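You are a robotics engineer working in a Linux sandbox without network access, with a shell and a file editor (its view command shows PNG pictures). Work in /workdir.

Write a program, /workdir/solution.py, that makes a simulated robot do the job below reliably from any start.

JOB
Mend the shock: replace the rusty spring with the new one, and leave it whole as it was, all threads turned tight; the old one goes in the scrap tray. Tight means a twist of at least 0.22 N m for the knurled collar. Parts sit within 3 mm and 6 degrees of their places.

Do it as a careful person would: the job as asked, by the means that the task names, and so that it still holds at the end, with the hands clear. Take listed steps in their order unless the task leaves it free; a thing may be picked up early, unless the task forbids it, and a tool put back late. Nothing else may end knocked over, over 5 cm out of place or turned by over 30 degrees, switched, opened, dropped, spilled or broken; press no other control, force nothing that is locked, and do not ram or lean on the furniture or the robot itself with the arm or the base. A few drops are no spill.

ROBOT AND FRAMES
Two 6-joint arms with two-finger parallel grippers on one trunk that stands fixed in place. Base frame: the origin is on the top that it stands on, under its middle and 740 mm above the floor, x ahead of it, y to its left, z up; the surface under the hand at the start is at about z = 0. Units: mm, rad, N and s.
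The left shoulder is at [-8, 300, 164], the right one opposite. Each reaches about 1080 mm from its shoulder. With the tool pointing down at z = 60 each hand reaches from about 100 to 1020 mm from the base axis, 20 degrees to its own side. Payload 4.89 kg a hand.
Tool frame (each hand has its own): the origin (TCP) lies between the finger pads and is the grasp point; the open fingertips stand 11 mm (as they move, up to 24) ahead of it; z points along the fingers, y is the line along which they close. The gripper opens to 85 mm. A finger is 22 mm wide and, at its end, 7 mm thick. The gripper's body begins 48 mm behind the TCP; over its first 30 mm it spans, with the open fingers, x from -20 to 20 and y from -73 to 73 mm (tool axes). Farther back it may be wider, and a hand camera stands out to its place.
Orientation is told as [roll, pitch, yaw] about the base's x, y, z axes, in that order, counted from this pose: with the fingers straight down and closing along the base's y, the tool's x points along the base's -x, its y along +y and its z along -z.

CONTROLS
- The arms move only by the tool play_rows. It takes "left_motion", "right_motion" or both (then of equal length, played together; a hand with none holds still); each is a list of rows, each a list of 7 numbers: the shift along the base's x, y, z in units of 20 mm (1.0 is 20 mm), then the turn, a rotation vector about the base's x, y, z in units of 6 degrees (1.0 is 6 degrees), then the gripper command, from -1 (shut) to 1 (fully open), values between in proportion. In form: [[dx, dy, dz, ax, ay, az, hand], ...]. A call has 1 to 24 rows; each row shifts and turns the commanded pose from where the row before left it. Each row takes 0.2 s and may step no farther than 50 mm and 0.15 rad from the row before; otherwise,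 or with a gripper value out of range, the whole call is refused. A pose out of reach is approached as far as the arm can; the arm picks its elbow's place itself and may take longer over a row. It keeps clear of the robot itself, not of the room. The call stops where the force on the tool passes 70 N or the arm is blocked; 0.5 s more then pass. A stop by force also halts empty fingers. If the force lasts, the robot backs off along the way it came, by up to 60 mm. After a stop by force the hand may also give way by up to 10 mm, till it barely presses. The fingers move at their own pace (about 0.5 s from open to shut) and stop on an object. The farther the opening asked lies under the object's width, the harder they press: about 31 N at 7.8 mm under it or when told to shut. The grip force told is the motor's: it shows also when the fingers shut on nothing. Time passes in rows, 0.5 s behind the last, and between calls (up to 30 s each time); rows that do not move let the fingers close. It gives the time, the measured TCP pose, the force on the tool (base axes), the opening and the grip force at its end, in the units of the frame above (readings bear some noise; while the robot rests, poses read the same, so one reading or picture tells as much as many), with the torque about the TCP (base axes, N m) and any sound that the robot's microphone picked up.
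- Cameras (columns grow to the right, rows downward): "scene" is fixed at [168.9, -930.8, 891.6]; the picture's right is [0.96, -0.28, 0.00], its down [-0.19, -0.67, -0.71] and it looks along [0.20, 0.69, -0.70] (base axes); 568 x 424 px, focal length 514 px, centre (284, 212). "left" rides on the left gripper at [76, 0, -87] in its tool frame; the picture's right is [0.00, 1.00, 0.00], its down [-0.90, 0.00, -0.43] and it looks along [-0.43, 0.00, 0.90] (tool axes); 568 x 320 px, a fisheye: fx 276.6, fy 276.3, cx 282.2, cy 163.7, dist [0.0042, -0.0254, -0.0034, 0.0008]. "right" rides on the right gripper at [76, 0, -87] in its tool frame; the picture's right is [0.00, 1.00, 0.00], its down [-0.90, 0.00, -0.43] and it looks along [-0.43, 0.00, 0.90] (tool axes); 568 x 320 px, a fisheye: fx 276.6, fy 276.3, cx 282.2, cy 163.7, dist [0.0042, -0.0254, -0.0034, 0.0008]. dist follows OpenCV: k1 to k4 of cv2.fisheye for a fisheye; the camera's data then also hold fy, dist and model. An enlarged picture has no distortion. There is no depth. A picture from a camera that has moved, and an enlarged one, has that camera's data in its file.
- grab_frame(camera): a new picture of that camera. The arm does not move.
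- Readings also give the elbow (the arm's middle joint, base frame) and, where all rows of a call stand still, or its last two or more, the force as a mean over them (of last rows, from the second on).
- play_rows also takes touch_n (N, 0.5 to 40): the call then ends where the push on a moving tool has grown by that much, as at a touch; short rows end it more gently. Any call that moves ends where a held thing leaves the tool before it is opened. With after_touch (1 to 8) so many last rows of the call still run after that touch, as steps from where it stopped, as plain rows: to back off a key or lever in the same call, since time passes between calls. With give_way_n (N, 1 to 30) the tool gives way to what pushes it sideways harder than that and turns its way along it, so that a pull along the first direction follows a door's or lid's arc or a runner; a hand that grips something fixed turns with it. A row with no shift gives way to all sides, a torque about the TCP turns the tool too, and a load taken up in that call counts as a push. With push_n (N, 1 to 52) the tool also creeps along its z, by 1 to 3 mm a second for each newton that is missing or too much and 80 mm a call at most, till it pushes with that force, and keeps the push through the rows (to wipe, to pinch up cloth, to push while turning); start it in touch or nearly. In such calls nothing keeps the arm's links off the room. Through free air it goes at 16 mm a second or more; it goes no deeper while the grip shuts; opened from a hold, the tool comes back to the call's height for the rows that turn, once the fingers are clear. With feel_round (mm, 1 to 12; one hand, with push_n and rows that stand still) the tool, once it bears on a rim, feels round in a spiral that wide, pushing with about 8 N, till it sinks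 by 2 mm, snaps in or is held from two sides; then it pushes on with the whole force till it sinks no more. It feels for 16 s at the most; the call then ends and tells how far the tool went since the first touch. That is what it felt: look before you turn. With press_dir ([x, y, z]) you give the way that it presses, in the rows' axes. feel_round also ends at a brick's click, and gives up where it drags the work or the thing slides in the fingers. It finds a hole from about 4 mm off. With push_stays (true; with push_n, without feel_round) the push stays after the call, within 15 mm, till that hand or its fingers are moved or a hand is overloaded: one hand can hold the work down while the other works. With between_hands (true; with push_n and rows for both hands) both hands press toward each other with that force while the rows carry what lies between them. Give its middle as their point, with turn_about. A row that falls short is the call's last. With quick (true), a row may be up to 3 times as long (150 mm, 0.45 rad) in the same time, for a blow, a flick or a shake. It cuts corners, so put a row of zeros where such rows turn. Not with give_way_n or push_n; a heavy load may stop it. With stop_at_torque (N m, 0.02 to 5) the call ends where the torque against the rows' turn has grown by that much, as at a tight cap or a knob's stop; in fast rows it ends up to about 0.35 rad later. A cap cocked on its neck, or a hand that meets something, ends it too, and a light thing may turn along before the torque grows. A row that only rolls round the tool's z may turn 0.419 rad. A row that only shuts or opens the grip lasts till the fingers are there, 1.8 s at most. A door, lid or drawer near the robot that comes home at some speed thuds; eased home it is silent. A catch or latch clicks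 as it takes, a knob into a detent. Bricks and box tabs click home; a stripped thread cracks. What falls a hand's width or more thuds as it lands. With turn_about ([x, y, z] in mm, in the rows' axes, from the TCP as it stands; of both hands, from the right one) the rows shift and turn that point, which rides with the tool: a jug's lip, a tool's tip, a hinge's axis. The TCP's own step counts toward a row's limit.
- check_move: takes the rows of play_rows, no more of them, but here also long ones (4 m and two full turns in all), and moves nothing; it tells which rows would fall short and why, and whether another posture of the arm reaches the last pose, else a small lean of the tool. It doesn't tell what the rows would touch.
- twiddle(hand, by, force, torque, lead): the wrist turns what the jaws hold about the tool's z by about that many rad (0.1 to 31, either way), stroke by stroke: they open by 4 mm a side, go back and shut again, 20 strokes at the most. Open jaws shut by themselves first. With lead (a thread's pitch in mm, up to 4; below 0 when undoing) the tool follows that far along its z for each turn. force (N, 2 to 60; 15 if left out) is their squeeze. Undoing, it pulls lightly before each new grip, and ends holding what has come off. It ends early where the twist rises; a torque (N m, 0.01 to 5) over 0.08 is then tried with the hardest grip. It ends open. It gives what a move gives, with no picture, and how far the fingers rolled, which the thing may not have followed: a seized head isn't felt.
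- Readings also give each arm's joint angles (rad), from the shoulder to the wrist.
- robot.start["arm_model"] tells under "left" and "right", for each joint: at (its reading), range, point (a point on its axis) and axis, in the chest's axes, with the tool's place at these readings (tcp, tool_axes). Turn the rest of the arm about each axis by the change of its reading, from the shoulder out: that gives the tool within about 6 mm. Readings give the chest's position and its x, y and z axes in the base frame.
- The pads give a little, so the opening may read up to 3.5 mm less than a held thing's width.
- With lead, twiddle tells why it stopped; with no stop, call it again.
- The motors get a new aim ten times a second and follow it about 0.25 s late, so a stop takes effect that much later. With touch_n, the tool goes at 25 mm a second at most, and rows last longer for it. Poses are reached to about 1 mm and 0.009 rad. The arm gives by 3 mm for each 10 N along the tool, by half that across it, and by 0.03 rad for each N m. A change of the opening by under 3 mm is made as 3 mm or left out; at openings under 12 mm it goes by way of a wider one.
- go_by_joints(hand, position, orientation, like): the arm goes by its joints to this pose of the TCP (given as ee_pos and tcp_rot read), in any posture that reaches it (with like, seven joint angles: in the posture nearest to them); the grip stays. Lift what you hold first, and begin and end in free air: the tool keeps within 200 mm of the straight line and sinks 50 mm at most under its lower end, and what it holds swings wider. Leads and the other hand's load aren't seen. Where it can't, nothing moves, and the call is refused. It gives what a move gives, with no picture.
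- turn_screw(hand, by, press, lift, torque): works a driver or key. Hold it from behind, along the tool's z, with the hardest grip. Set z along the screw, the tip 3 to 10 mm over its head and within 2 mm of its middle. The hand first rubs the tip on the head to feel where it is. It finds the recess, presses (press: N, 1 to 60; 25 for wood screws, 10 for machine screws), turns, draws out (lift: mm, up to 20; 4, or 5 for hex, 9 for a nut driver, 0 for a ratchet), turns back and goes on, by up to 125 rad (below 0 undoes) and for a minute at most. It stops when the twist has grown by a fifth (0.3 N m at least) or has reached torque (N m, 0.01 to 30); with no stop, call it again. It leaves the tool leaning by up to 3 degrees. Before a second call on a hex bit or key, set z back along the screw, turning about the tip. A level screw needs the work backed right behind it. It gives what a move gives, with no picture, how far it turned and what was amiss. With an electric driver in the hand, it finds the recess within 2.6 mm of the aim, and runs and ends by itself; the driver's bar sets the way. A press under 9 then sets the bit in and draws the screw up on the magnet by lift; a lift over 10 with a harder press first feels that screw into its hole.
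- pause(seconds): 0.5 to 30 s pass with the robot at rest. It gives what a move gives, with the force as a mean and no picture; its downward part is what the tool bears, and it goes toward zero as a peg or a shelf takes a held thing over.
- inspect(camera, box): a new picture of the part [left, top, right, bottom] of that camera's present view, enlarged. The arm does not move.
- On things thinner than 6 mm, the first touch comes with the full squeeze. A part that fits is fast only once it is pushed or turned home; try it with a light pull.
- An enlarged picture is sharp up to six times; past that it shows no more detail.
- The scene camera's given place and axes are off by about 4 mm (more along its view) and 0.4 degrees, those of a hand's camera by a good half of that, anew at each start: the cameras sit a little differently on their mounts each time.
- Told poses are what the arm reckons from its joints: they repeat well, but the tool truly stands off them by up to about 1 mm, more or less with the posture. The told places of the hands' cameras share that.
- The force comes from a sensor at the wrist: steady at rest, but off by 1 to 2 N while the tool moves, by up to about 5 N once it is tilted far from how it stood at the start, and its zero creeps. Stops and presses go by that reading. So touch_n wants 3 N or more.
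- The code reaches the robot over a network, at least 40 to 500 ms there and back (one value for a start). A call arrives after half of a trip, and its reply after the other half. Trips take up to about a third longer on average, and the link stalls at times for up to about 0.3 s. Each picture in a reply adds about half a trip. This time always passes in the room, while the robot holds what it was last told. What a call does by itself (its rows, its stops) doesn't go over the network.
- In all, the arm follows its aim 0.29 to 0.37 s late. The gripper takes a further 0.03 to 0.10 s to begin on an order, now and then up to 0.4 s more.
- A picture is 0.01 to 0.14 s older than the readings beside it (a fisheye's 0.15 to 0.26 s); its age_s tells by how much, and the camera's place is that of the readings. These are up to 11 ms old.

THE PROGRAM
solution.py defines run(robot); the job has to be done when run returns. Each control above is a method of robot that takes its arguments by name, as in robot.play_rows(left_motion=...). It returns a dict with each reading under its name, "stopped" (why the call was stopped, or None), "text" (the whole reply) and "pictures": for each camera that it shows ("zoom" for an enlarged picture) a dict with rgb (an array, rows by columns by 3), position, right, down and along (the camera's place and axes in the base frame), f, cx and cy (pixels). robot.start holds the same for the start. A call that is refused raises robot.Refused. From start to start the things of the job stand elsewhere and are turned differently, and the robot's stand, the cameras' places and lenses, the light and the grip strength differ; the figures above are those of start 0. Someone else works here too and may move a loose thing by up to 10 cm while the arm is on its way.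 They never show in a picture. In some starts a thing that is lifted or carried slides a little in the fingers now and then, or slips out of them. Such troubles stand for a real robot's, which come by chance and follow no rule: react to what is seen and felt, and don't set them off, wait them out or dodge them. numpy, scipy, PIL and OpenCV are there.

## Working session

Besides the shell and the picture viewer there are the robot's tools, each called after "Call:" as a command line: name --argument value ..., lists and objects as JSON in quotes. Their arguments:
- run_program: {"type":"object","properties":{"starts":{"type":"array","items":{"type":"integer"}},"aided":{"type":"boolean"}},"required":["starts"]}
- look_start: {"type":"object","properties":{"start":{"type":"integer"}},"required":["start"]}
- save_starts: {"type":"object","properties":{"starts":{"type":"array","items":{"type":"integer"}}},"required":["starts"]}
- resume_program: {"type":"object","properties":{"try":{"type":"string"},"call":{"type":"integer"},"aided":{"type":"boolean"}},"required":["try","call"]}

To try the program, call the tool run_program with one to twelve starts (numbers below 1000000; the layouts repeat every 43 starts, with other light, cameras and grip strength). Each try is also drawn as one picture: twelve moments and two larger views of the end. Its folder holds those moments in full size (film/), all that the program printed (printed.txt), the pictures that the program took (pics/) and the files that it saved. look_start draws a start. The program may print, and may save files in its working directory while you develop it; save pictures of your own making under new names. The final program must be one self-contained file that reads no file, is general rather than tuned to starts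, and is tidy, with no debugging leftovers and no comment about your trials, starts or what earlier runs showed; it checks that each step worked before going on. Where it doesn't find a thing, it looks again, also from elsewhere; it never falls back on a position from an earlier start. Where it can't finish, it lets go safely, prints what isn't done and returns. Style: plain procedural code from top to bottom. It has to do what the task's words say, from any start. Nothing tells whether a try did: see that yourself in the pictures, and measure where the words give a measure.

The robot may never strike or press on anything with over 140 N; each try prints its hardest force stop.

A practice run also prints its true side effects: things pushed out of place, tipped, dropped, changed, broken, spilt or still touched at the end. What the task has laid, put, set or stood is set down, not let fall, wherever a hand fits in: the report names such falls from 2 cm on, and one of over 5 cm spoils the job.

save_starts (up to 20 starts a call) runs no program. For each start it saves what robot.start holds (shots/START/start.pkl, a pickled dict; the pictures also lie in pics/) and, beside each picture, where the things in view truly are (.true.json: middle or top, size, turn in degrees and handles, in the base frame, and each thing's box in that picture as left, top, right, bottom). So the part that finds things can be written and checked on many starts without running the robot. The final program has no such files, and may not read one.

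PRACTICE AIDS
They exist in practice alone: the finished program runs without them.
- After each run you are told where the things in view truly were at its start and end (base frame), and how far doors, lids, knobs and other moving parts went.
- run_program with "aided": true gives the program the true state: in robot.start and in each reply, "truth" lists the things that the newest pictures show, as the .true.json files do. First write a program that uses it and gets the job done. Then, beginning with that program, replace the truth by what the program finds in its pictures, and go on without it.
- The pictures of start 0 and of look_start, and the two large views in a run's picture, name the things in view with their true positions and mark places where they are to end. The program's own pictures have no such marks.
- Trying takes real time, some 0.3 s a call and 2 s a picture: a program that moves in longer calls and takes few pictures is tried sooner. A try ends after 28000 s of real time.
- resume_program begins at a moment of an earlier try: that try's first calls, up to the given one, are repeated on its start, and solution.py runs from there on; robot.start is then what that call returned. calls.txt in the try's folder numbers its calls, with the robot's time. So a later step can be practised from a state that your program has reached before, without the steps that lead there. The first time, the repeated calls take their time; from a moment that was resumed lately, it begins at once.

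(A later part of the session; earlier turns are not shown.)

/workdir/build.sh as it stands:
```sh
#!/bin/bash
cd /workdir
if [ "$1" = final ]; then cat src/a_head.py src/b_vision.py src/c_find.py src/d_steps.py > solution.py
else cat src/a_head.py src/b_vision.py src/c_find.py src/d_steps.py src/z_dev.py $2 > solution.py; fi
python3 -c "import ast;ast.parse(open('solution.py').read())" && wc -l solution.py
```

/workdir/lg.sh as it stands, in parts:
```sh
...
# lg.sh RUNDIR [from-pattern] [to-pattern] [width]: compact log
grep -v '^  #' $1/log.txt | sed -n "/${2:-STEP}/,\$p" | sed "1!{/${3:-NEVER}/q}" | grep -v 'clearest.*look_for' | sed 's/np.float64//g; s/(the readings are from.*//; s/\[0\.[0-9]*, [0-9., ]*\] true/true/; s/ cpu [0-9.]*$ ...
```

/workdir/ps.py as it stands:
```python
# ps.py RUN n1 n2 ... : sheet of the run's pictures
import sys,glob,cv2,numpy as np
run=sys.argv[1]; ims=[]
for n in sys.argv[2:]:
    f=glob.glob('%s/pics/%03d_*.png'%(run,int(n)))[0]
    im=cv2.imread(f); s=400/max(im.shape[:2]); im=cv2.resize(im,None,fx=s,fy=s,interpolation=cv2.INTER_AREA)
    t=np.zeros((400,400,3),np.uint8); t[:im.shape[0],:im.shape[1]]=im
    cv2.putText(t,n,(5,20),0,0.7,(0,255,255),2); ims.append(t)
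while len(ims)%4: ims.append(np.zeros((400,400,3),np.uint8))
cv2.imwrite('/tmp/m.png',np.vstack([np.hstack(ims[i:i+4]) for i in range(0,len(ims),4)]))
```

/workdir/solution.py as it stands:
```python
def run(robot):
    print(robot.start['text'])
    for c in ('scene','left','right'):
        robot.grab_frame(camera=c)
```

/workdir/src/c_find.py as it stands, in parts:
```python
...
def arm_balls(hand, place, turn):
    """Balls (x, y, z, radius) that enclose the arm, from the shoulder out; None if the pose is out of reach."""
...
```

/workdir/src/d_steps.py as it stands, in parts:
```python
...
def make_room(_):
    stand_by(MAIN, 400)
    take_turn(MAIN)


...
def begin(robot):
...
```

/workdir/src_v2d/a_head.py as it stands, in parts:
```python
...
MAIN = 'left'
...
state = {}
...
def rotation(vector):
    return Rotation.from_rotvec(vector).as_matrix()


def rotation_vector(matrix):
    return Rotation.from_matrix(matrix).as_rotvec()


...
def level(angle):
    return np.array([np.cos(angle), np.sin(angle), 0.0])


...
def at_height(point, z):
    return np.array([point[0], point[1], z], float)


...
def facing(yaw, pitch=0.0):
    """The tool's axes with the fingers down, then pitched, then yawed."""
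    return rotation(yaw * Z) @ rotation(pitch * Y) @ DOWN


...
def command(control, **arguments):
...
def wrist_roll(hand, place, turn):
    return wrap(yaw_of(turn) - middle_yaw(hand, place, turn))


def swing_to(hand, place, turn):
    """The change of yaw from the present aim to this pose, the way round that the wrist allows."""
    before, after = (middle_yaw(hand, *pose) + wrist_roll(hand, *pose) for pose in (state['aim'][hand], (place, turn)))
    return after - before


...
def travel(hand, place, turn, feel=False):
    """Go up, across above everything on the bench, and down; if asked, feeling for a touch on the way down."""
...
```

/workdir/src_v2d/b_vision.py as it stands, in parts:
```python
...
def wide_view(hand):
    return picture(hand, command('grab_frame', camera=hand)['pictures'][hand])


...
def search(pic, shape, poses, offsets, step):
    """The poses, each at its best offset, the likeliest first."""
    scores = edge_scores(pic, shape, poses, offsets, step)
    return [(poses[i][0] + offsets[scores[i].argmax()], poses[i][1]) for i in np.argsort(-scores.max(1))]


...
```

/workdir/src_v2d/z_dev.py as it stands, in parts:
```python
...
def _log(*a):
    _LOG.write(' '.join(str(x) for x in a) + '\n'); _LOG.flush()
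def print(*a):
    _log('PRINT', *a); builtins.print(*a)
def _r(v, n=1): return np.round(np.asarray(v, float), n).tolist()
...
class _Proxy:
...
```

View /tmp/m.png

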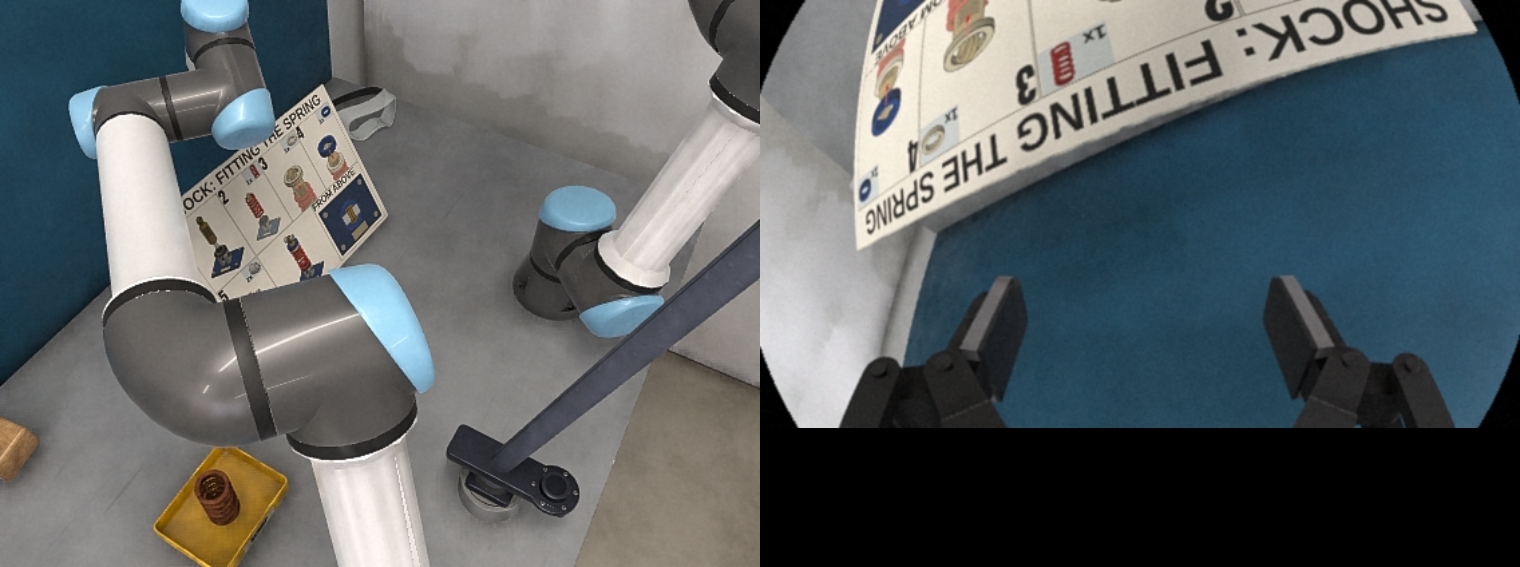

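Call:
resume_program --try "045_start206" --call 499

```text
start 206: the program ran to its end; ended at 1135 s after 3 calls; force stops 1, the hardest at 82 N; side effects: shock leaflet is still touched; picture: runs/048_start206/film.png
truly, at the start (base frame, mm): new spring middle [198.0, -162.0, 48.0], turned 110.0 degrees; nylon washer middle [250.0, -50.0, 155.0], turned -90.0 degrees; knurled collar middle [250.0, -50.0, 166.0], turned -90.0 degrees; eye bush middle [250.0, -39.0, 195.0], turned 90.0 degrees; eye bush middle [250.0, -61.0, 195.0], turned 90.0 degrees; rusty spring middle [250.0, -50.0, 104.0], turned -90.0 degrees; shock scrap top [330.0, 230.0, 4.0], turned -90.0 degrees; leaflet middle [536.0, -226.0, 133.0], turned -94.0 degrees
truly, at the end (base frame, mm): rusty spring middle [331.0, 231.0, 52.0], turned -106.0 degrees; shock scrap top [330.0, 230.0, 4.0], turned -90.0 degrees; leaflet middle [537.0, -226.0, 133.0], turned -94.0 degrees
t: 1135.0
left_ee_pos: [602.3, -196.8, 265.7]
left_tcp_rot: [-0.115, -0.571, -0.476]
left_wrist_force: [-1.5, -0.5, 4.9]
left_wrist_torque: [0.21, 0.11, 0.13]
left_grip_width: 86.0
left_finger_force: 0.2
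left_joint angles: [0.686, 0.541, 0.0, 1.328, 2.45, 1.569, 0.175]
left_elbow: [225.0, 276.0, 528.1]
right_ee_pos: [220.0, -70.9, 959.4]
right_tcp_rot: [-0.025, -1.396, 0.808]
right_wrist_force: [1.3, 1.9, 0.2]
right_wrist_torque: [-0.08, 0.1, -0.01]
right_grip_width: 85.1
right_finger_force: 0.1
right_joint angles: [0.791, -0.262, 0.0, 0.841, 1.976, 1.578, -0.003]
right_elbow: [-22.0, -492.9, 575.1]
left joints allow a turn about the tool's z of: [3.142, -2.793]
chest position: [0.1, -0.1, 163.9]
chest axes: [[1.0, -0.0001, 0.0001], [0.0001, 1.0, -0.0001], [-0.0001, 0.0001, 1.0]]
stops so far: 1, the hardest at 82 N
stopped in row 6 (left hand): the force on the tool passed its limit at 82 N (the readings are from after the stop); the commanded pose is now the measured one
```

```bash
cd /workdir && cp final_v1.py.bak solution.py; grep -n "measure_shock" runs/046_start207/log.txt | cut -c1-200; sed -n '/STEP fit the new spring/,/STEP fit the washer/p' runs/046_start207/log.txt | cut -c1-200 | sed 's/np.float64//g' | head -90
```

```text
36:* measure_shock True shock [250.65, 49.57, 195.0] yaw -0.003 mount [0.47, 1.52, -0.67] true [([250.0, 50.0, 166.0], -90.0, 0)] cpu 0.7
STEP fit the new spring call 175 t 341.2
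* clearest new spring left [225.0, -89.4, 165.0] yaw -59 pitch 0.00 crowd 0 from look_for cpu 0.1
  #176 345.1 l [225.2, -88.8, 344.5] [0.0, 0.002, -1.047] F [0.1, 0.2, -0.2] Tz 0.01 w 85.1 0.0 
  #177 347.6 l [225.5, -88.4, 164.9] [-0.002, 0.0, -1.047] F [0.4, 0.2, 0.2] Tz 0.01 w 85.1 0.1 
  #178 inspect left
* fit_resting look_for new spring [225.0, -89.4, 47.9] ax [0.0, 0.0, 1.0] ph 53 0.87 [0.62, 0.55, 0.55, 0.74, 0.87, 0.68, 0.56, 0.79] true [([224.0, -89.0, 48.0], -130.0, 0)] cpu 1.4
* clearest new spring left [225.0, -89.4, 105.9] yaw -59 pitch 0.00 crowd 0 from take_from_bench cpu 0.2
  #179 351.0 l [225.4, -88.3, 164.8] [-0.002, -0.001, -1.045] F [0.4, 0.4, 0.4] Tz 0.02 w 68.5 0.0 
  #180 352.1 l [225.5, -88.2, 160.7] [-0.002, -0.001, -1.045] F [0.0, 0.2, 0.1] Tz 0.03 w 68.5 0.2 
  #181 inspect left
* precheck [-0.2, 0.2, 0.0] [0.91]
  #182 353.7 l [225.5, -88.1, 160.7] [-0.002, -0.001, -1.045] F [-0.1, 0.2, 0.2] Tz 0.02 w 68.5 0.1 
  #183 354.9 l [225.2, -88.5, 154.3] [-0.002, -0.001, -1.045] F [0.2, 0.5, 0.3] Tz 0.02 w 68.5 0.0 
  #184 356.0 l [225.2, -88.2, 129.7] [-0.002, 0.0, -1.045] F [0.4, 0.3, 0.1] Tz 0.01 w 68.5 0.0 
  #185 357.1 l [225.2, -88.3, 129.8] [-0.002, -0.001, -1.045] F [0.5, 0.3, 0.4] Tz 0.01 w 68.5 0.0 
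  #186 358.2 l [224.7, -89.2, 129.7] [-0.002, -0.001, -1.047] F [0.3, 0.4, 0.3] Tz 0.01 w 68.5 0.0 
  #187 361.5 l [224.8, -89.5, 106.0] [-0.002, -0.002, -1.045] F [0.0, 0.1, 0.3] Tz 0.02 w 68.5 0.0 
  #188 362.6 l [224.8, -89.5, 106.0] [-0.002, -0.002, -1.047] F [0.1, 0.3, 0.5] Tz 0.02 w 68.5 0.0 
  #189 364.6 l [225.4, -89.9, 107.3] [0.004, 0.004, -1.051] F [0.2, 0.2, 2.6] Tz 0.03 w 47.7 36.6 
  #190 366.1 l [224.6, -89.2, 117.9] [0.0, 0.005, -1.051] F [0.7, 0.2, -3.0] Tz -0.01 w 47.7 36.8 
  #191 367.6 l [224.6, -88.9, 162.6] [0.0, 0.003, -1.051] F [0.3, 0.0, -3.0] Tz 0.01 w 47.7 35.9 
  #192 369.5 l [224.7, -89.0, 344.5] [0.0, 0.003, -1.051] F [0.4, 0.4, -2.9] Tz -0.01 w 47.7 35.9 
  #193 371.5 l [251.2, 49.7, 344.2] [0.002, -0.002, -0.428] F [0.1, 0.3, -2.5] Tz 0.01 w 47.7 36.3 
  #194 372.6 l [251.2, 49.7, 322.8] [0.0, 0.0, -0.428] F [-0.2, 0.1, -2.4] Tz 0.04 w 47.7 35.8 
  #195 inspect left
* check_hold new spring inhand [-1.0, -0.0, 59.5] ax [0.022, 0.004, -1.0] ph 65 world [252.1, 49.3, 263.3] [0.81] true [([251.0, 48.0, 263.0], -95.0, 2)] cpu 0.1
  #196 374.3 l [249.7, 49.5, 323.1] [0.0, 0.0, -0.428] F [0.3, 0.3, -2.5] Tz 0.03 w 47.7 36.5 
  #197 379.4 l [250.2, 50.8, 264.7] [0.007, -0.002, -0.427] F [1.5, 1.5, -2.3] Tz 0.01 w 47.7 36.1 stopped in row 22 (left hand): TOUCH
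  #198 380.9 l [249.8, 50.6, 263.3] [0.008, 0.0, -0.427] F [2.3, 2.6, -1.3] Tz 0.01 w 47.7 36.3 
  #199 382.0 l [249.8, 51.0, 266.4] [0.002, 0.002, -0.428] F [0.8, 1.3, -2.9] Tz -0.01 w 47.7 35.3 
  #200 387.9 l [250.3, 50.6, 196.7] [0.002, 0.0, -0.428] F [1.7, 0.2, -4.1] Tz -0.01 w 47.7 36.3 stopped in row 24 (left hand): TOUCH
  #201 389.4 l [250.3, 50.7, 195.8] [0.002, 0.0, -0.428] F [0.0, 0.3, -2.4] Tz 0.02 w 47.7 36.0 
  #202 390.5 l [249.9, 50.5, 199.6] [0.009, -0.002, -0.428] F [1.5, 2.6, -3.7] Tz 0.0 w 47.7 35.9 
  #203 393.6 l [250.1, 50.2, 169.3] [0.004, 0.001, -0.428] F [0.8, 1.0, -2.2] Tz 0.02 w 47.7 35.5 
  #204 395.4 l [250.5, 50.6, 168.0] [0.002, 0.002, -0.428] F [1.2, 1.7, -1.9] Tz 0.0 w 47.7 35.5 stopped in row 5 (left hand): TOUCH
  #205 396.9 l [250.0, 50.1, 167.3] [0.009, 0.0, -0.428] F [1.4, 2.6, 1.2] Tz 0.01 w 47.7 35.2 
  #206 398.0 l [249.9, 50.4, 168.8] [0.002, -0.002, -0.427] F [5.9, 0.7, -4.7] Tz 0.02 w 47.7 36.3 
  #207 399.1 l [249.9, 50.2, 168.5] [0.005, 0.0, -0.428] F [3.2, 2.9, -1.2] Tz 0.02 w 47.7 35.7 
  #208 400.8 l [249.8, 50.1, 167.8] [0.007, -0.002, -0.426] F [2.9, 1.8, -2.0] Tz 0.02 w 47.7 35.5 stopped in row 4 (left hand): TOUCH
  #209 402.3 l [249.8, 50.1, 167.7] [0.009, -0.003, -0.426] F [4.6, 1.0, 1.6] Tz 0.03 w 47.7 35.4 
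  #210 403.4 l [249.7, 50.2, 169.2] [0.004, -0.003, -0.426] F [6.3, 1.0, -5.2] Tz 0.01 w 47.7 35.5 
  #211 404.5 l [249.7, 50.2, 169.2] [0.005, -0.005, -0.426] F [5.4, 1.2, -1.4] Tz 0.02 w 47.7 35.9 
  #212 406.3 l [249.9, 50.7, 167.4] [0.007, -0.005, -0.426] F [5.6, 1.3, -3.2] Tz 0.03 w 47.7 35.5 stopped in row 5 (left hand): TOUCH
  #213 407.8 l [249.8, 50.6, 167.3] [0.009, -0.007, -0.426] F [4.8, 1.1, 0.9] Tz 0.02 w 47.7 35.4 
  #214 408.9 l [249.5, 50.3, 168.8] [0.005, -0.009, -0.424] F [10.3, -0.5, -6.3] Tz 0.03 w 47.7 35.4 
  #215 410.0 l [249.4, 50.3, 168.7] [0.007, -0.01, -0.424] F [9.7, 0.9, -2.1] Tz 0.07 w 47.7 35.6 
  #216 411.6 l [249.4, 50.1, 167.9] [0.008, -0.009, -0.424] F [5.9, 1.1, -3.3] Tz 0.02 w 47.7 35.3 stopped in row 4 (left hand): TOUCH
  #217 413.1 l [249.4, 50.0, 167.9] [0.009, -0.007, -0.422] F [9.1, 1.6, 0.6] Tz 0.05 w 47.7 35.2 
  #218 414.3 l [249.8, 50.3, 169.5] [0.004, -0.007, -0.423] F [11.6, -2.8, -6.1] Tz 0.02 w 47.7 34.9 
  #219 415.4 l [249.8, 50.2, 169.5] [0.007, -0.007, -0.421] F [9.8, 0.7, -2.3] Tz 0.06 w 47.7 35.4 
  #220 416.7 l [249.6, 50.2, 169.3] [0.007, -0.012, -0.421] F [5.5, 0.3, -4.4] Tz 0.04 w 47.7 35.0 stopped in row 2 (left hand): TOUCH
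  #221 418.2 l [249.7, 50.3, 169.1] [0.005, -0.007, -0.428] F [9.4, 1.1, -0.1] Tz 0.07 w 47.7 35.5 
  #222 419.3 l [249.8, 50.7, 171.0] [0.0, -0.007, -0.428] F [12.0, -2.7, -7.0] Tz 0.03 w 47.4 35.6 
  #223 420.9 l [249.8, 50.7, 170.8] [0.001, -0.01, -0.427] F [1.8, 0.7, -3.4] Tz 0.01 w 47.4 35.5 stopped in row 2 (left hand): TOUCH
  #224 422.4 l [249.9, 50.9, 169.3] [0.001, -0.01, -0.427] F [0.5, 0.5, -0.6] Tz 0.01 w 47.4 36.0 
  #225 423.6 l [250.0, 51.0, 172.2] [0.0, -0.012, -0.427] F [3.6, -2.2, -4.0] Tz 0.02 w 47.4 35.2 
PRINT Trying to fit the new spring: the new spring catches on its way down.
  #226 425.1 l [249.8, 50.9, 184.2] [0.004, -0.014, -0.428] F [4.8, -1.2, -5.0] Tz 0.01 w 47.4 35.1 
  #227 428.2 l [248.8, 51.2, 345.2] [0.001, -0.01, -0.428] F [0.1, 0.2, -3.3] Tz 0.0 w 47.4 35.4 
  #228 inspect left
* check_hold new spring inhand [-0.9, -0.0, 60.1] ax [0.013, 0.004, -1.0] ph 65 world [250.2, 50.6, 285.1] [0.82] true [([249.0, 50.0, 285.0], -96.0, 2)] cpu 0.1
* clearest new spring left [259.9, -183.9, 107.6] yaw -30 pitch 0.01 crowd 0 from set_down cpu 0.2
  #229 431.4 l [262.5, -185.1, 344.9] [0.004, 0.007, -0.529] F [0.3, 0.4, -2.5] Tz 0.0 w 47.4 35.3 
  #230 433.9 l [262.4, -184.2, 145.9] [0.004, 0.005, -0.529] F [0.5, 0.2, -2.3] Tz 0.04 w 47.4 35.0 
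  #231 inspect left
* check_hold new spring inhand [-0.7, -0.0, 59.6] ax [0.011, 0.004, -1.0] ph 65 world [262.9, -184.2, 86.3] [0.83] true [([261.0, -185.0, 86.0], -102.0, 1)] cpu 0.1
* clearest new spring left [259.9, -184.0, 107.1] yaw -30 pitch 0.01 crowd 0 from set_down cpu 0.0
  #232 435.5 l [263.0, -184.7, 146.3] [0.004, -0.002, -0.529] F [0.4, 0.8, -2.7] Tz 0.03 w 47.4 35.4 
  #233 436.7 l [263.0, -185.0, 145.6] [0.004, -0.002, -0.529] F [0.5, 0.4, -2.8] Tz 0.01 w 47.4 35.3 
  #234 440.2 l [262.5, -185.0, 113.3] [0.002, -0.002, -0.529] F [0.2, 0.2, -2.3] Tz 0.03 w 47.4 35.6 
  #235 442.9 l [262.6, -184.5, 107.9] [0.004, -0.002, -0.529] F [0.3, 0.5, -2.5] Tz 0.03 w 47.4 34.6 stopped in row 9 (left hand): TOUCH
  #236 444.2 l [262.6, -184.6, 108.0] [0.002, -0.002, -0.529] F [0.3, 0.6, 0.0] Tz 0.03 w 68.8 0.0 
  #237 445.7 l [262.5, -184.6, 153.4] [0.002, -0.002, -0.529] F [0.4, 0.5, -0.4] Tz 0.01 w 68.8 0.0 
  #238 447.8 l [262.5, -184.4, 254.9] [0.002, -0.004, -0.529] F [0.1, 0.5, -0.3] Tz 0.0 w 68.8 0.1 
* clearest new spring left [263.4, -184.7, 165.0] yaw -30 pitch 0.00 crowd 0 from look_for cpu 0.1
  #239 449.0 l [266.4, -185.5, 255.0] [0.002, -0.011, -0.529] F [0.5, 0.3, -0.4] Tz 0.02 w 85.1 0.1 
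  #240 450.7 l [266.2, -185.7, 164.9] [0.002, -0.011, -0.529] F [0.3, 0.5, -0.3] Tz 0.03 w 85.1 0.1 
  #241 inspect left
* fit_resting look_for new spring [262.9, -187.1, 47.7] ax [0.0, 0.0, 1.0] ph 78 0.83 [0.66, 0.61, 0.5, 0.56, 0.83, 0.58, 0.82, 0.76] true [([262.0, -187.0, 48.0], -102.0, 0)] cpu 1.3
* clearest new spring left [262.9, -187.1, 105.7] yaw -30 pitch 0.00 crowd 1 from take_from_bench cpu 0.2
  #242 454.4 l [265.5, -187.7, 165.2] [0.0, -0.011, -0.529] F [0.5, 0.7, -0.5] Tz 0.01 w 68.5 0.0 
  #243 455.5 l [265.7, -187.9, 161.1] [0.002, -0.011, -0.529] F [0.5, 0.3, 0.0] Tz 0.04 w 68.5 0.1 
  #244 inspect left
* precheck [-0.0, 0.0, 0.0] [0.88]
  #245 457.1 l [265.7, -187.9, 161.1] [0.0, -0.011, -0.529] F [0.5, 0.3, 0.2] Tz 0.03 w 68.5 0.0 
  #246 458.2 l [265.5, -187.7, 154.8] [0.002, -0.011, -0.529] F [0.4, 0.5, 0.1] Tz 0.02 w 68.5 0.0 
  #247 459.3 l [265.6, -187.8, 129.7] [0.002, -0.011, -0.529] F [0.2, 0.1, 0.0] Tz 0.03 w 68.5 0.1 
  #248 460.4 l [264.1, -187.9, 130.1] [0.002, -0.002, -0.529] F [0.4, 0.5, -0.1] Tz 0.01 w 68.5 0.0 
  #249 461.5 l [262.6, -186.5, 129.6] [0.002, -0.002, -0.52] F [0.7, 0.6, -0.4] Tz 0.01 w 68.5 0.0 
  #250 464.8 l [262.8, -186.9, 105.3] [0.002, -0.002, -0.52] F [0.4, 0.2, -0.3] Tz 0.03 w 68.5 0.0 
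```

```bash
cd /workdir && cut -c1-200 src/x_scen.py | head -70; cat mkscen.py | cut -c1-200 | head -40
```

```text
_T = {(520, 212, 411, 502, -251, 407): 'tray+V1+new_spring,0,0,0', (474, 29, 436, 474, -372, 463): 'tray+V2+washer,0,0,0', (465, 97, 399, 442, -346, 457): 'wall,0,-11,0', (564, 443, 392, 465, -95, 378
_SC = ['']; _DONE = set()
_begin = begin
def begin(robot):
    _begin(robot); k = np.r_[tcp('left'), tcp('right')]
    _SC[0] = _T[min(_T, key=lambda t: np.abs(k - t).sum())]; _log('SCENARIO', _SC[0])
def _drop(hand, offset):
    name = state['held'][hand]
    if np.any(offset): go(hand, aim(hand) + offset, step=10)
    _log('!!! FORCED DROP', name, _r(tcp(hand)))
    state['opening'][hand] = PARTS[name]['width'] + 12
    command('play_rows', **{hand + '_motion': [[0, 0, 0, 0, 0, 0, state['opening'][hand] / 42.5 - 1]]})
    go(hand, aim(hand) + 50 * Z)
    jaws(hand, 0)
_bring = bring
def bring(name, *a):
    _bring(name, *a)
    for sc in _SC[0].split('+'):
        p = sc.split(',')
        if p[0] == name.replace(' ', '_') and sc not in _DONE:
            _DONE.add(sc); _drop(MAIN, np.array([float(v) for v in p[1:]])); break
_set_down = set_down
def set_down(hand, spots, floor=0.0, tipped=False):
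    if floor and 'tray' in _SC[0] and 'tray' not in _DONE:
        _DONE.add('tray'); _drop(hand, np.array([-12.0, 0, 0]))
    return _set_down(hand, spots, floor, tipped)
def _flip(name):
    if 'flip' in _SC[0]: turn_over(name)
_lay_aside = lay_aside
def lay_aside(hand):
    p = _SC[0].split(',')
    if p[0] == 'wall' and 'wall' not in _DONE:
        _DONE.add('wall'); find_tray(); c = state['tray'][1]
        spot = np.array([c[:, 0].mean() + float(p[1]), c[:, 1].min() + float(p[2]), 40.0]); turn = facing(np.radians(float(p[3])))
        place = spot - turn @ state['in hand'][0] + 4 * Z
        travel(hand, place + 30 * Z, turn); settle(hand, place, turn)
        STEPS[4:] = [s for s in STEPS if s[0] == 'push in the first bush']
        _drop(hand, np.zeros(3))
    return _lay_aside(hand)
def _check_tray(name):
    if 'V1' in _SC[0]:
        find(name); was = where(name)[0]; pick_up(name); mid = find_tray()
        spot = mid + 35 * Y * (-1 if was[1] > mid[1] else 1)
        set_down(MAIN, [(spot, 0.0)], TRAY_FLOOR)
    elif 'V2' in _SC[0]:
        find(name); lay_aside(take(name)); stand_in_tray(name)
    check_tray(name)
STEPS[-1] = (STEPS[-1][0], _check_tray, STEPS[-1][2])
STEPS.insert([s[0] for s in STEPS].index('screw the collar tight'), ('flip', _flip, 'collar'))
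# mkscen.py start:scenario ... -> src/x_scen.py (dev only)
import sys,pickle
T={}
for a in sys.argv[1:]:
    s,sc=a.split(':'); st=pickle.load(open('shots/%s/start.pkl'%s,'rb'))
    T[tuple(round(v) for v in list(st['left_ee_pos'])+list(st['right_ee_pos']))]=sc
open('src/x_scen.py','w').write('''

_T = %r
_SC = ['']; _DONE = set()
_begin = begin
def begin(robot):
    _begin(robot); k = np.r_[tcp('left'), tcp('right')]
    _SC[0] = _T[min(_T, key=lambda t: np.abs(k - t).sum())]; _log('SCENARIO', _SC[0])
def _drop(hand, offset):
    name = state['held'][hand]
    if np.any(offset): go(hand, aim(hand) + offset, step=10)
    _log('!!! FORCED DROP', name, _r(tcp(hand)))
    state['opening'][hand] = PARTS[name]['width'] + 12
    command('play_rows', **{hand + '_motion': [[0, 0, 0, 0, 0, 0, state['opening'][hand] / 42.5 - 1]]})
    go(hand, aim(hand) + 50 * Z)
    jaws(hand, 0)
_bring = bring
def bring(name, *a):
    _bring(name, *a)
    for sc in _SC[0].split('+'):
        p = sc.split(',')
        if p[0] == name.replace(' ', '_') and sc not in _DONE:
            _DONE.add(sc); _drop(MAIN, np.array([float(v) for v in p[1:]])); break
_set_down = set_down
def set_down(hand, spots, floor=0.0, tipped=False):
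    if floor and 'tray' in _SC[0] and 'tray' not in _DONE:
        _DONE.add('tray'); _drop(hand, np.array([-12.0, 0, 0]))
    return _set_down(hand, spots, floor, tipped)
def _flip(name):
    if 'flip' in _SC[0]: turn_over(name)
_lay_aside = lay_aside
def lay_aside(hand):
    p = _SC[0].split(',')
    if p[0] == 'wall' and 'wall' not in _DONE:
```

```bash
cd /workdir && cat > src/x_probe.py <<'E'

def run(robot):
    robot = _Proxy(robot); begin(robot); make_room(None)
    hand = MAIN
    travel(hand, np.array([260., 0, 400]), facing(0, 0.0))
    travel(hand, np.array([230., 0, 400]), facing(0, 0.6)); wide_view(hand)
    command('grab_frame', camera='scene')
    command('inspect', camera='scene', box=[200, 150, 568, 424])
    travel(hand, np.array([260., 0, 300]), facing(0, 0.0))
    p0, t0 = state['aim'][hand]
    for b in (-120, -90, -57, -30, 0, 30, 60, 90, 120):
        for r in (70, 95, 120):
            res = []
            for pitch, dy in ((0, 0), (0, np.pi), (0.3, 0), (0.55, 0), (-0.55, np.pi)):
                turn = facing(np.radians(b) + dy, pitch); place = r * level(np.radians(b)) + 24 * Z
                swing = swing_to(hand, place, turn)
                lean = rotation_vector(rotation(-swing * Z) @ turn @ t0.T)
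                poses = [(p0, t0)] + [(p0 + t * (at_height(place, 300) - p0), rotation(t * swing * Z) @ rotation(t * lean) @ t0) for t in (0.25, 0.5, 0.75, 1)] + [(at_height(place, z), turn) for z in (200, 100, 24)]
                rows = [[float(v) for v in np.r_[(q[0] - a[0]) / 20, rotation_vector(q[1] @ a[1].T) / np.radians(6), 0.5]] for a, q in zip(poses, poses[1:])]
                try: txt = robot._r.check_move(left_motion=rows)['text']
                except Exception as e: txt = 'REF ' + str(e)
                _log('CM', b, r, pitch, round(dy, 1), 'roll %.1f' % wrist_roll(hand, place, turn), 'model', arm_balls(hand, place, turn) is not None, txt.replace('\n', ' | ')[:330])
E
./build.sh dev src/x_probe.py
```

```text
1822 solution.py
```

Call:
run_program --starts '[206]' --aided true

```text
start 206: the program ran to its end; ended at 24 s after 145 calls; force stops 0; side effects: none; picture: runs/049_start206/film.png
truly, at the start (base frame, mm): new spring middle [198.0, -162.0, 48.0], turned 110.0 degrees; nylon washer middle [250.0, -50.0, 155.0], turned -90.0 degrees; knurled collar middle [250.0, -50.0, 166.0], turned -90.0 degrees; eye bush middle [250.0, -39.0, 195.0], turned 90.0 degrees; eye bush middle [250.0, -61.0, 195.0], turned 90.0 degrees; rusty spring middle [250.0, -50.0, 104.0], turned -90.0 degrees; shock scrap top [330.0, 230.0, 4.0], turned -90.0 degrees; leaflet middle [536.0, -226.0, 133.0], turned -94.0 degrees
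truly, at the end (base frame, mm): new spring middle [198.0, -162.0, 48.0], turned 110.0 degrees; nylon washer middle [250.0, -50.0, 155.0], turned -90.0 degrees; knurled collar middle [250.0, -50.0, 166.0], turned -90.0 degrees; eye bush middle [250.0, -39.0, 195.0], turned 90.0 degrees; eye bush middle [250.0, -61.0, 195.0], turned 90.0 degrees; rusty spring middle [250.0, -50.0, 104.0], turned -90.0 degrees; scrap tray middle [330.0, 230.0, 18.0], turned -90.0 degrees; leaflet middle [536.0, -226.0, 133.0], turned -94.0 degrees
```

```bash
cd /workdir && cp final_v1.py.bak solution.py; grep '^CM' runs/049_start206/log.txt | head -3 | cut -c1-420; grep '^CM' runs/049_start206/log.txt | awk '{s=$0; k=$2" "$3; ok=(s ~ /fall short|falls short|REF/)?"X":"ok"; a[k]=a[k]" "ok; if(!(k in o)){o[k]=++n; ks[n]=k}} END{for(i=1;i<=n;i++)print ks[i], a[ks[i]]}'; grep '^CM' runs/049_start206/log.txt | cut -d' ' -f10- | sed 's/[0-9.]\+/N/g' | sort | uniq -c | sort -rn | head -8 | cut -c1-330; python3 ps.py runs/049_start206 $(ls runs/049_start206/pics | grep png | cut -c1-3 | sort -u | tail -3); ls runs/049_start206/pics
```

```text
CM -120 70 0 0 roll -0.6 model False left hand would fall short: row 5, 6, 7 (row 5: the arm would meet the robot's body; short by 75.0 mm and 0.0 rad; no clear posture reaches the last pose from here; it does with the tool turned by [0.262, 0.454, 0.0] rad about the base axes)
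CM -120 70 0 3.1 roll 2.5 model False left hand would fall short: row 4, 5, 6, 7 (row 4: the arm would meet the robot's body; short by 61.0 mm and 0.227 rad; no clear posture reaches the last pose from here; it does with the tool turned by [0.262, 0.454, 0.0] rad about the base axes)
CM -120 70 0.3 0 roll -0.5 model False left hand would fall short: row 4, 5, 6, 7 (row 4: the arm would meet the robot's body; short by 18.0 mm and 0.122 rad; no clear posture reaches the last pose from here; it does with the tool turned by [0.244, 0.052, 0.052] rad about the base axes)
-120 70  X X X ok X
-120 95  X X X ok X
-120 120  X X X ok X
-90 70  X X X ok ok
-90 95  X X X X X
-90 120  X X ok X X
-57 70  X X X ok ok
-57 95  X ok ok ok ok
-57 120  ok ok ok ok ok
-30 70  X X X ok ok
-30 95  X ok ok ok ok
-30 120  ok ok ok ok ok
0 70  X X X ok ok
0 95  X ok ok ok ok
0 120  ok ok ok ok ok
30 70  X X X ok ok
30 95  X ok ok ok ok
30 120  ok ok ok ok ok
60 70  X X X X X
60 95  X ok ok X X
60 120  ok ok X X X
90 70  X X X X X
90 95  X ok X X X
90 120  ok ok X X X
120 70  X X X X X
120 95  X X X X ok
120 120  X ok ok ok ok
     62 every row is in reach
     10 left hand would fall short: row N (row N: the arm would meet the robot's body; short by N mm and N rad; no clear posture reaches the last pose from here; it does with the tool turned by [-N, N, N] rad about the base axes)
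      8 left hand would fall short: row N, N, N, N (row N: the arm would meet the robot's body; short by N mm and N rad; another posture of the arm reaches the last pose)
      7 left hand would fall short: row N, N (row N: the arm would meet the robot's body; short by N mm and N rad; no clear posture reaches the last pose from here; it does with the tool turned by [N, N, N] rad about the base axes)
      6 left hand would fall short: row N, N, N, N (row N: the arm would meet the robot's body; short by N mm and N rad; no clear posture reaches the last pose from here; it does with the tool turned by [N, N, N] rad about the base axes)
      6 left hand would fall short: row N, N (row N: the arm would meet the robot's body; short by N mm and N rad; another posture of the arm reaches the last pose)
      5 left hand would fall short: row N, N, N, N (row N: the arm would meet the robot's body; short by N mm and N rad; no clear posture reaches the last pose from here; it does with the tool turned by [-N, -N, N] rad about the base axes)
      5 left hand would fall short: row N (row N: the arm would meet the robot's body; short by N mm and N rad; no clear posture reaches the last pose from here; it does with the tool turned by [-N, -N, N] rad about the base axes)
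000_left.json
000_left.png
000_right.json
000_right.png
000_scene.json
000_scene.png
007_left.json
007_left.png
008_scene.json
008_scene.png
009_zoom.json
009_zoom.png
```

View /tmp/m.png

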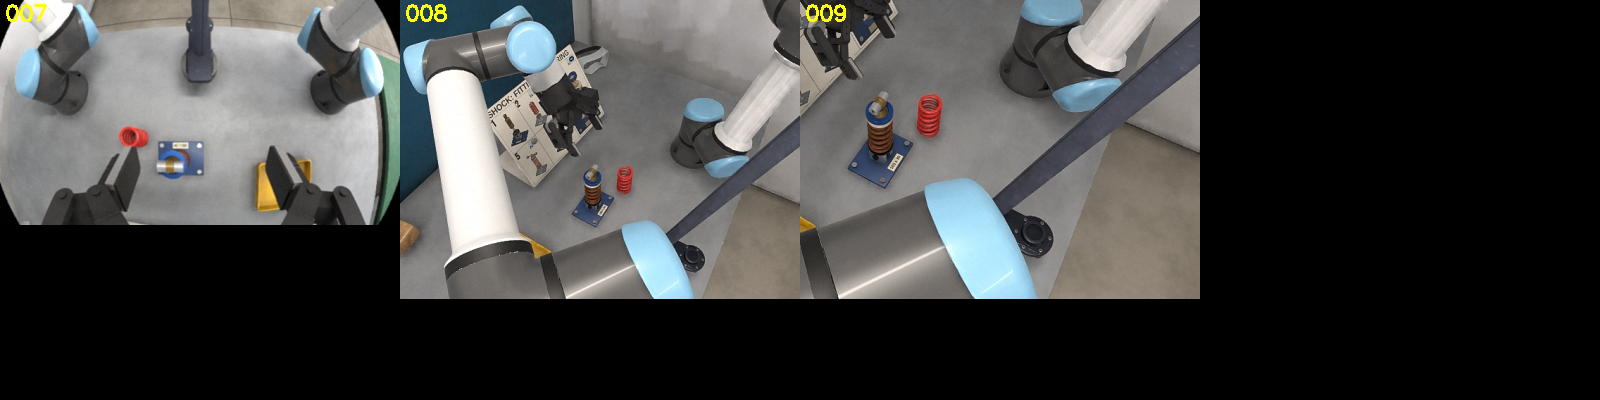

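```bash
cd /workdir && python3 - <<'E'
import glob,re
for f in sorted(glob.glob('runs/04[0-6]_*/log.txt'))+sorted(glob.glob('runs/02[7-9]_*/log.txt')):
    t=open(f).read().split('\n')
    for i,l in enumerate(t):
        if l.startswith('* check_hold new spring') and re.search(r'world \[[-\d.]+, [-\d.]+, 26\d',l):
            ax=re.search(r'ax (\[.*?\])',l).group(1); ph=re.search(r'ph (-?\d+)',l).group(1); tr=re.search(r'true (.*) cpu',l).group(1)
            zs=[]
            for m in t[i+1:]:
                if not m.startswith('  #'): break
                if 'TOUCH' in m: zs.append(re.search(r'\[[-\d.]+, [-\d.]+, ([\d.]+)\]',m).group(1))
            print(f[5:17],ax,ph,tr[-12:],len(zs),' '.join(zs[:9]))
E
```

```text
040_start16/ [-0.003, 0.002, -1.0] -70 , -89.0, 0)] 0 
040_start20/ [0.001, -0.002, -1.0] -178 , -90.0, 0)] 1 162.9
040_start3/l [0.002, 0.002, -1.0] 70 , -93.0, 0)] 1 162.2
040_start5/l [-0.003, -0.005, -1.0] 11 , -92.0, 0)] 1 162.5
040_start6/l [-0.002, -0.002, -1.0] -24 , -88.0, 0)] 1 162.8
040_start7/l [0.0, -0.002, -1.0] -168 , -89.0, 0)] 0 
043_start16/ [0.001, 0.004, -1.0] -101 , -89.0, 1)] 1 163.2
043_start20/ [0.005, 0.002, -1.0] -178 , -91.0, 0)] 0 
043_start20/ [-0.006, -0.002, -1.0] 178 , -19.0, 0)] 0 
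043_start20/ [-0.0, -0.004, -1.0] 104 , -93.0, 1)] 1 162.9
044_start100 [0.025, -0.0, -1.0] -2 [] 1 162.0
044_start101 [0.003, 0.004, -1.0] -86 [] 1 162.1
044_start103 [0.005, -0.002, -1.0] -23 [] 1 163.5
044_start104 [-0.007, -0.004, -1.0] 160 [] 1 162.1
044_start105 [-0.011, 0.0, -1.0] 175 [] 1 162.9
044_start107 [-0.009, 0.001, -1.0] 175 [] 1 162.4
044_start109 [-0.011, -0.001, -1.0] 39 [] 1 162.6
044_start110 [0.025, -0.002, -1.0] 25 [] 1 162.2
044_start111 [0.014, 0.0, -1.0] 115 [] 2 181.7 162.3
044_start112 [0.014, -0.005, -1.0] 112 [] 1 161.7
044_start113 [0.012, 0.002, -1.0] 99 [] 1 162.2
044_start114 [0.004, 0.002, -1.0] 130 [] 1 162.7
046_start201 [0.015, 0.004, -1.0] 98 , -95.0, 1)] 2 201.4 162.3
046_start203 [0.001, 0.0, -1.0] -41 , -89.0, 0)] 1 162.5
046_start204 [0.008, -0.002, -1.0] 153 , -90.0, 1)] 2 205.1 162.1
046_start205 [0.011, -0.002, -1.0] -103  91.0, 180)] 1 162.3
046_start206 [-0.003, -0.002, -1.0] 174 , -89.0, 0)] 2 185.1 162.8
046_start207 [0.022, 0.004, -1.0] 65 , -95.0, 2)] 8 264.7 196.7 168.0 167.8 167.4 167.9 169.3 170.8
046_start207 [-0.003, -0.002, -1.0] 24 , -91.0, 0)] 1 162.4
046_start208 [0.004, -0.002, -1.0] 21 , -91.0, 0)] 1 162.4
046_start209 [0.003, 0.0, -1.0] -83 , -89.0, 0)] 1 162.1
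027_start16/ [-0.0, 0.002, -1.0] -86  91.0, 180)] 1 161.9
027_start17/ [0.012, 0.001, -1.0] 130  85.0, 179)] 1 162.3
029_start16/ [0.02, 0.002, -1.0] 149 , -92.0, 1)] 2 180.7 163.0
029_start18/ [-0.006, 0.003, -1.0] -84  85.0, 179)] 2 167.3 164.0
029_start19/ [0.004, -0.004, -1.0] -96 , -89.0, 1)] 1 162.8
029_start20/ [0.006, -0.005, -1.0] -100  93.0, 180)] 1 162.1
029_start22/ [-0.004, 0.003, -1.0] 178 , -90.0, 0)] 3 205.6 206.1 162.8
```

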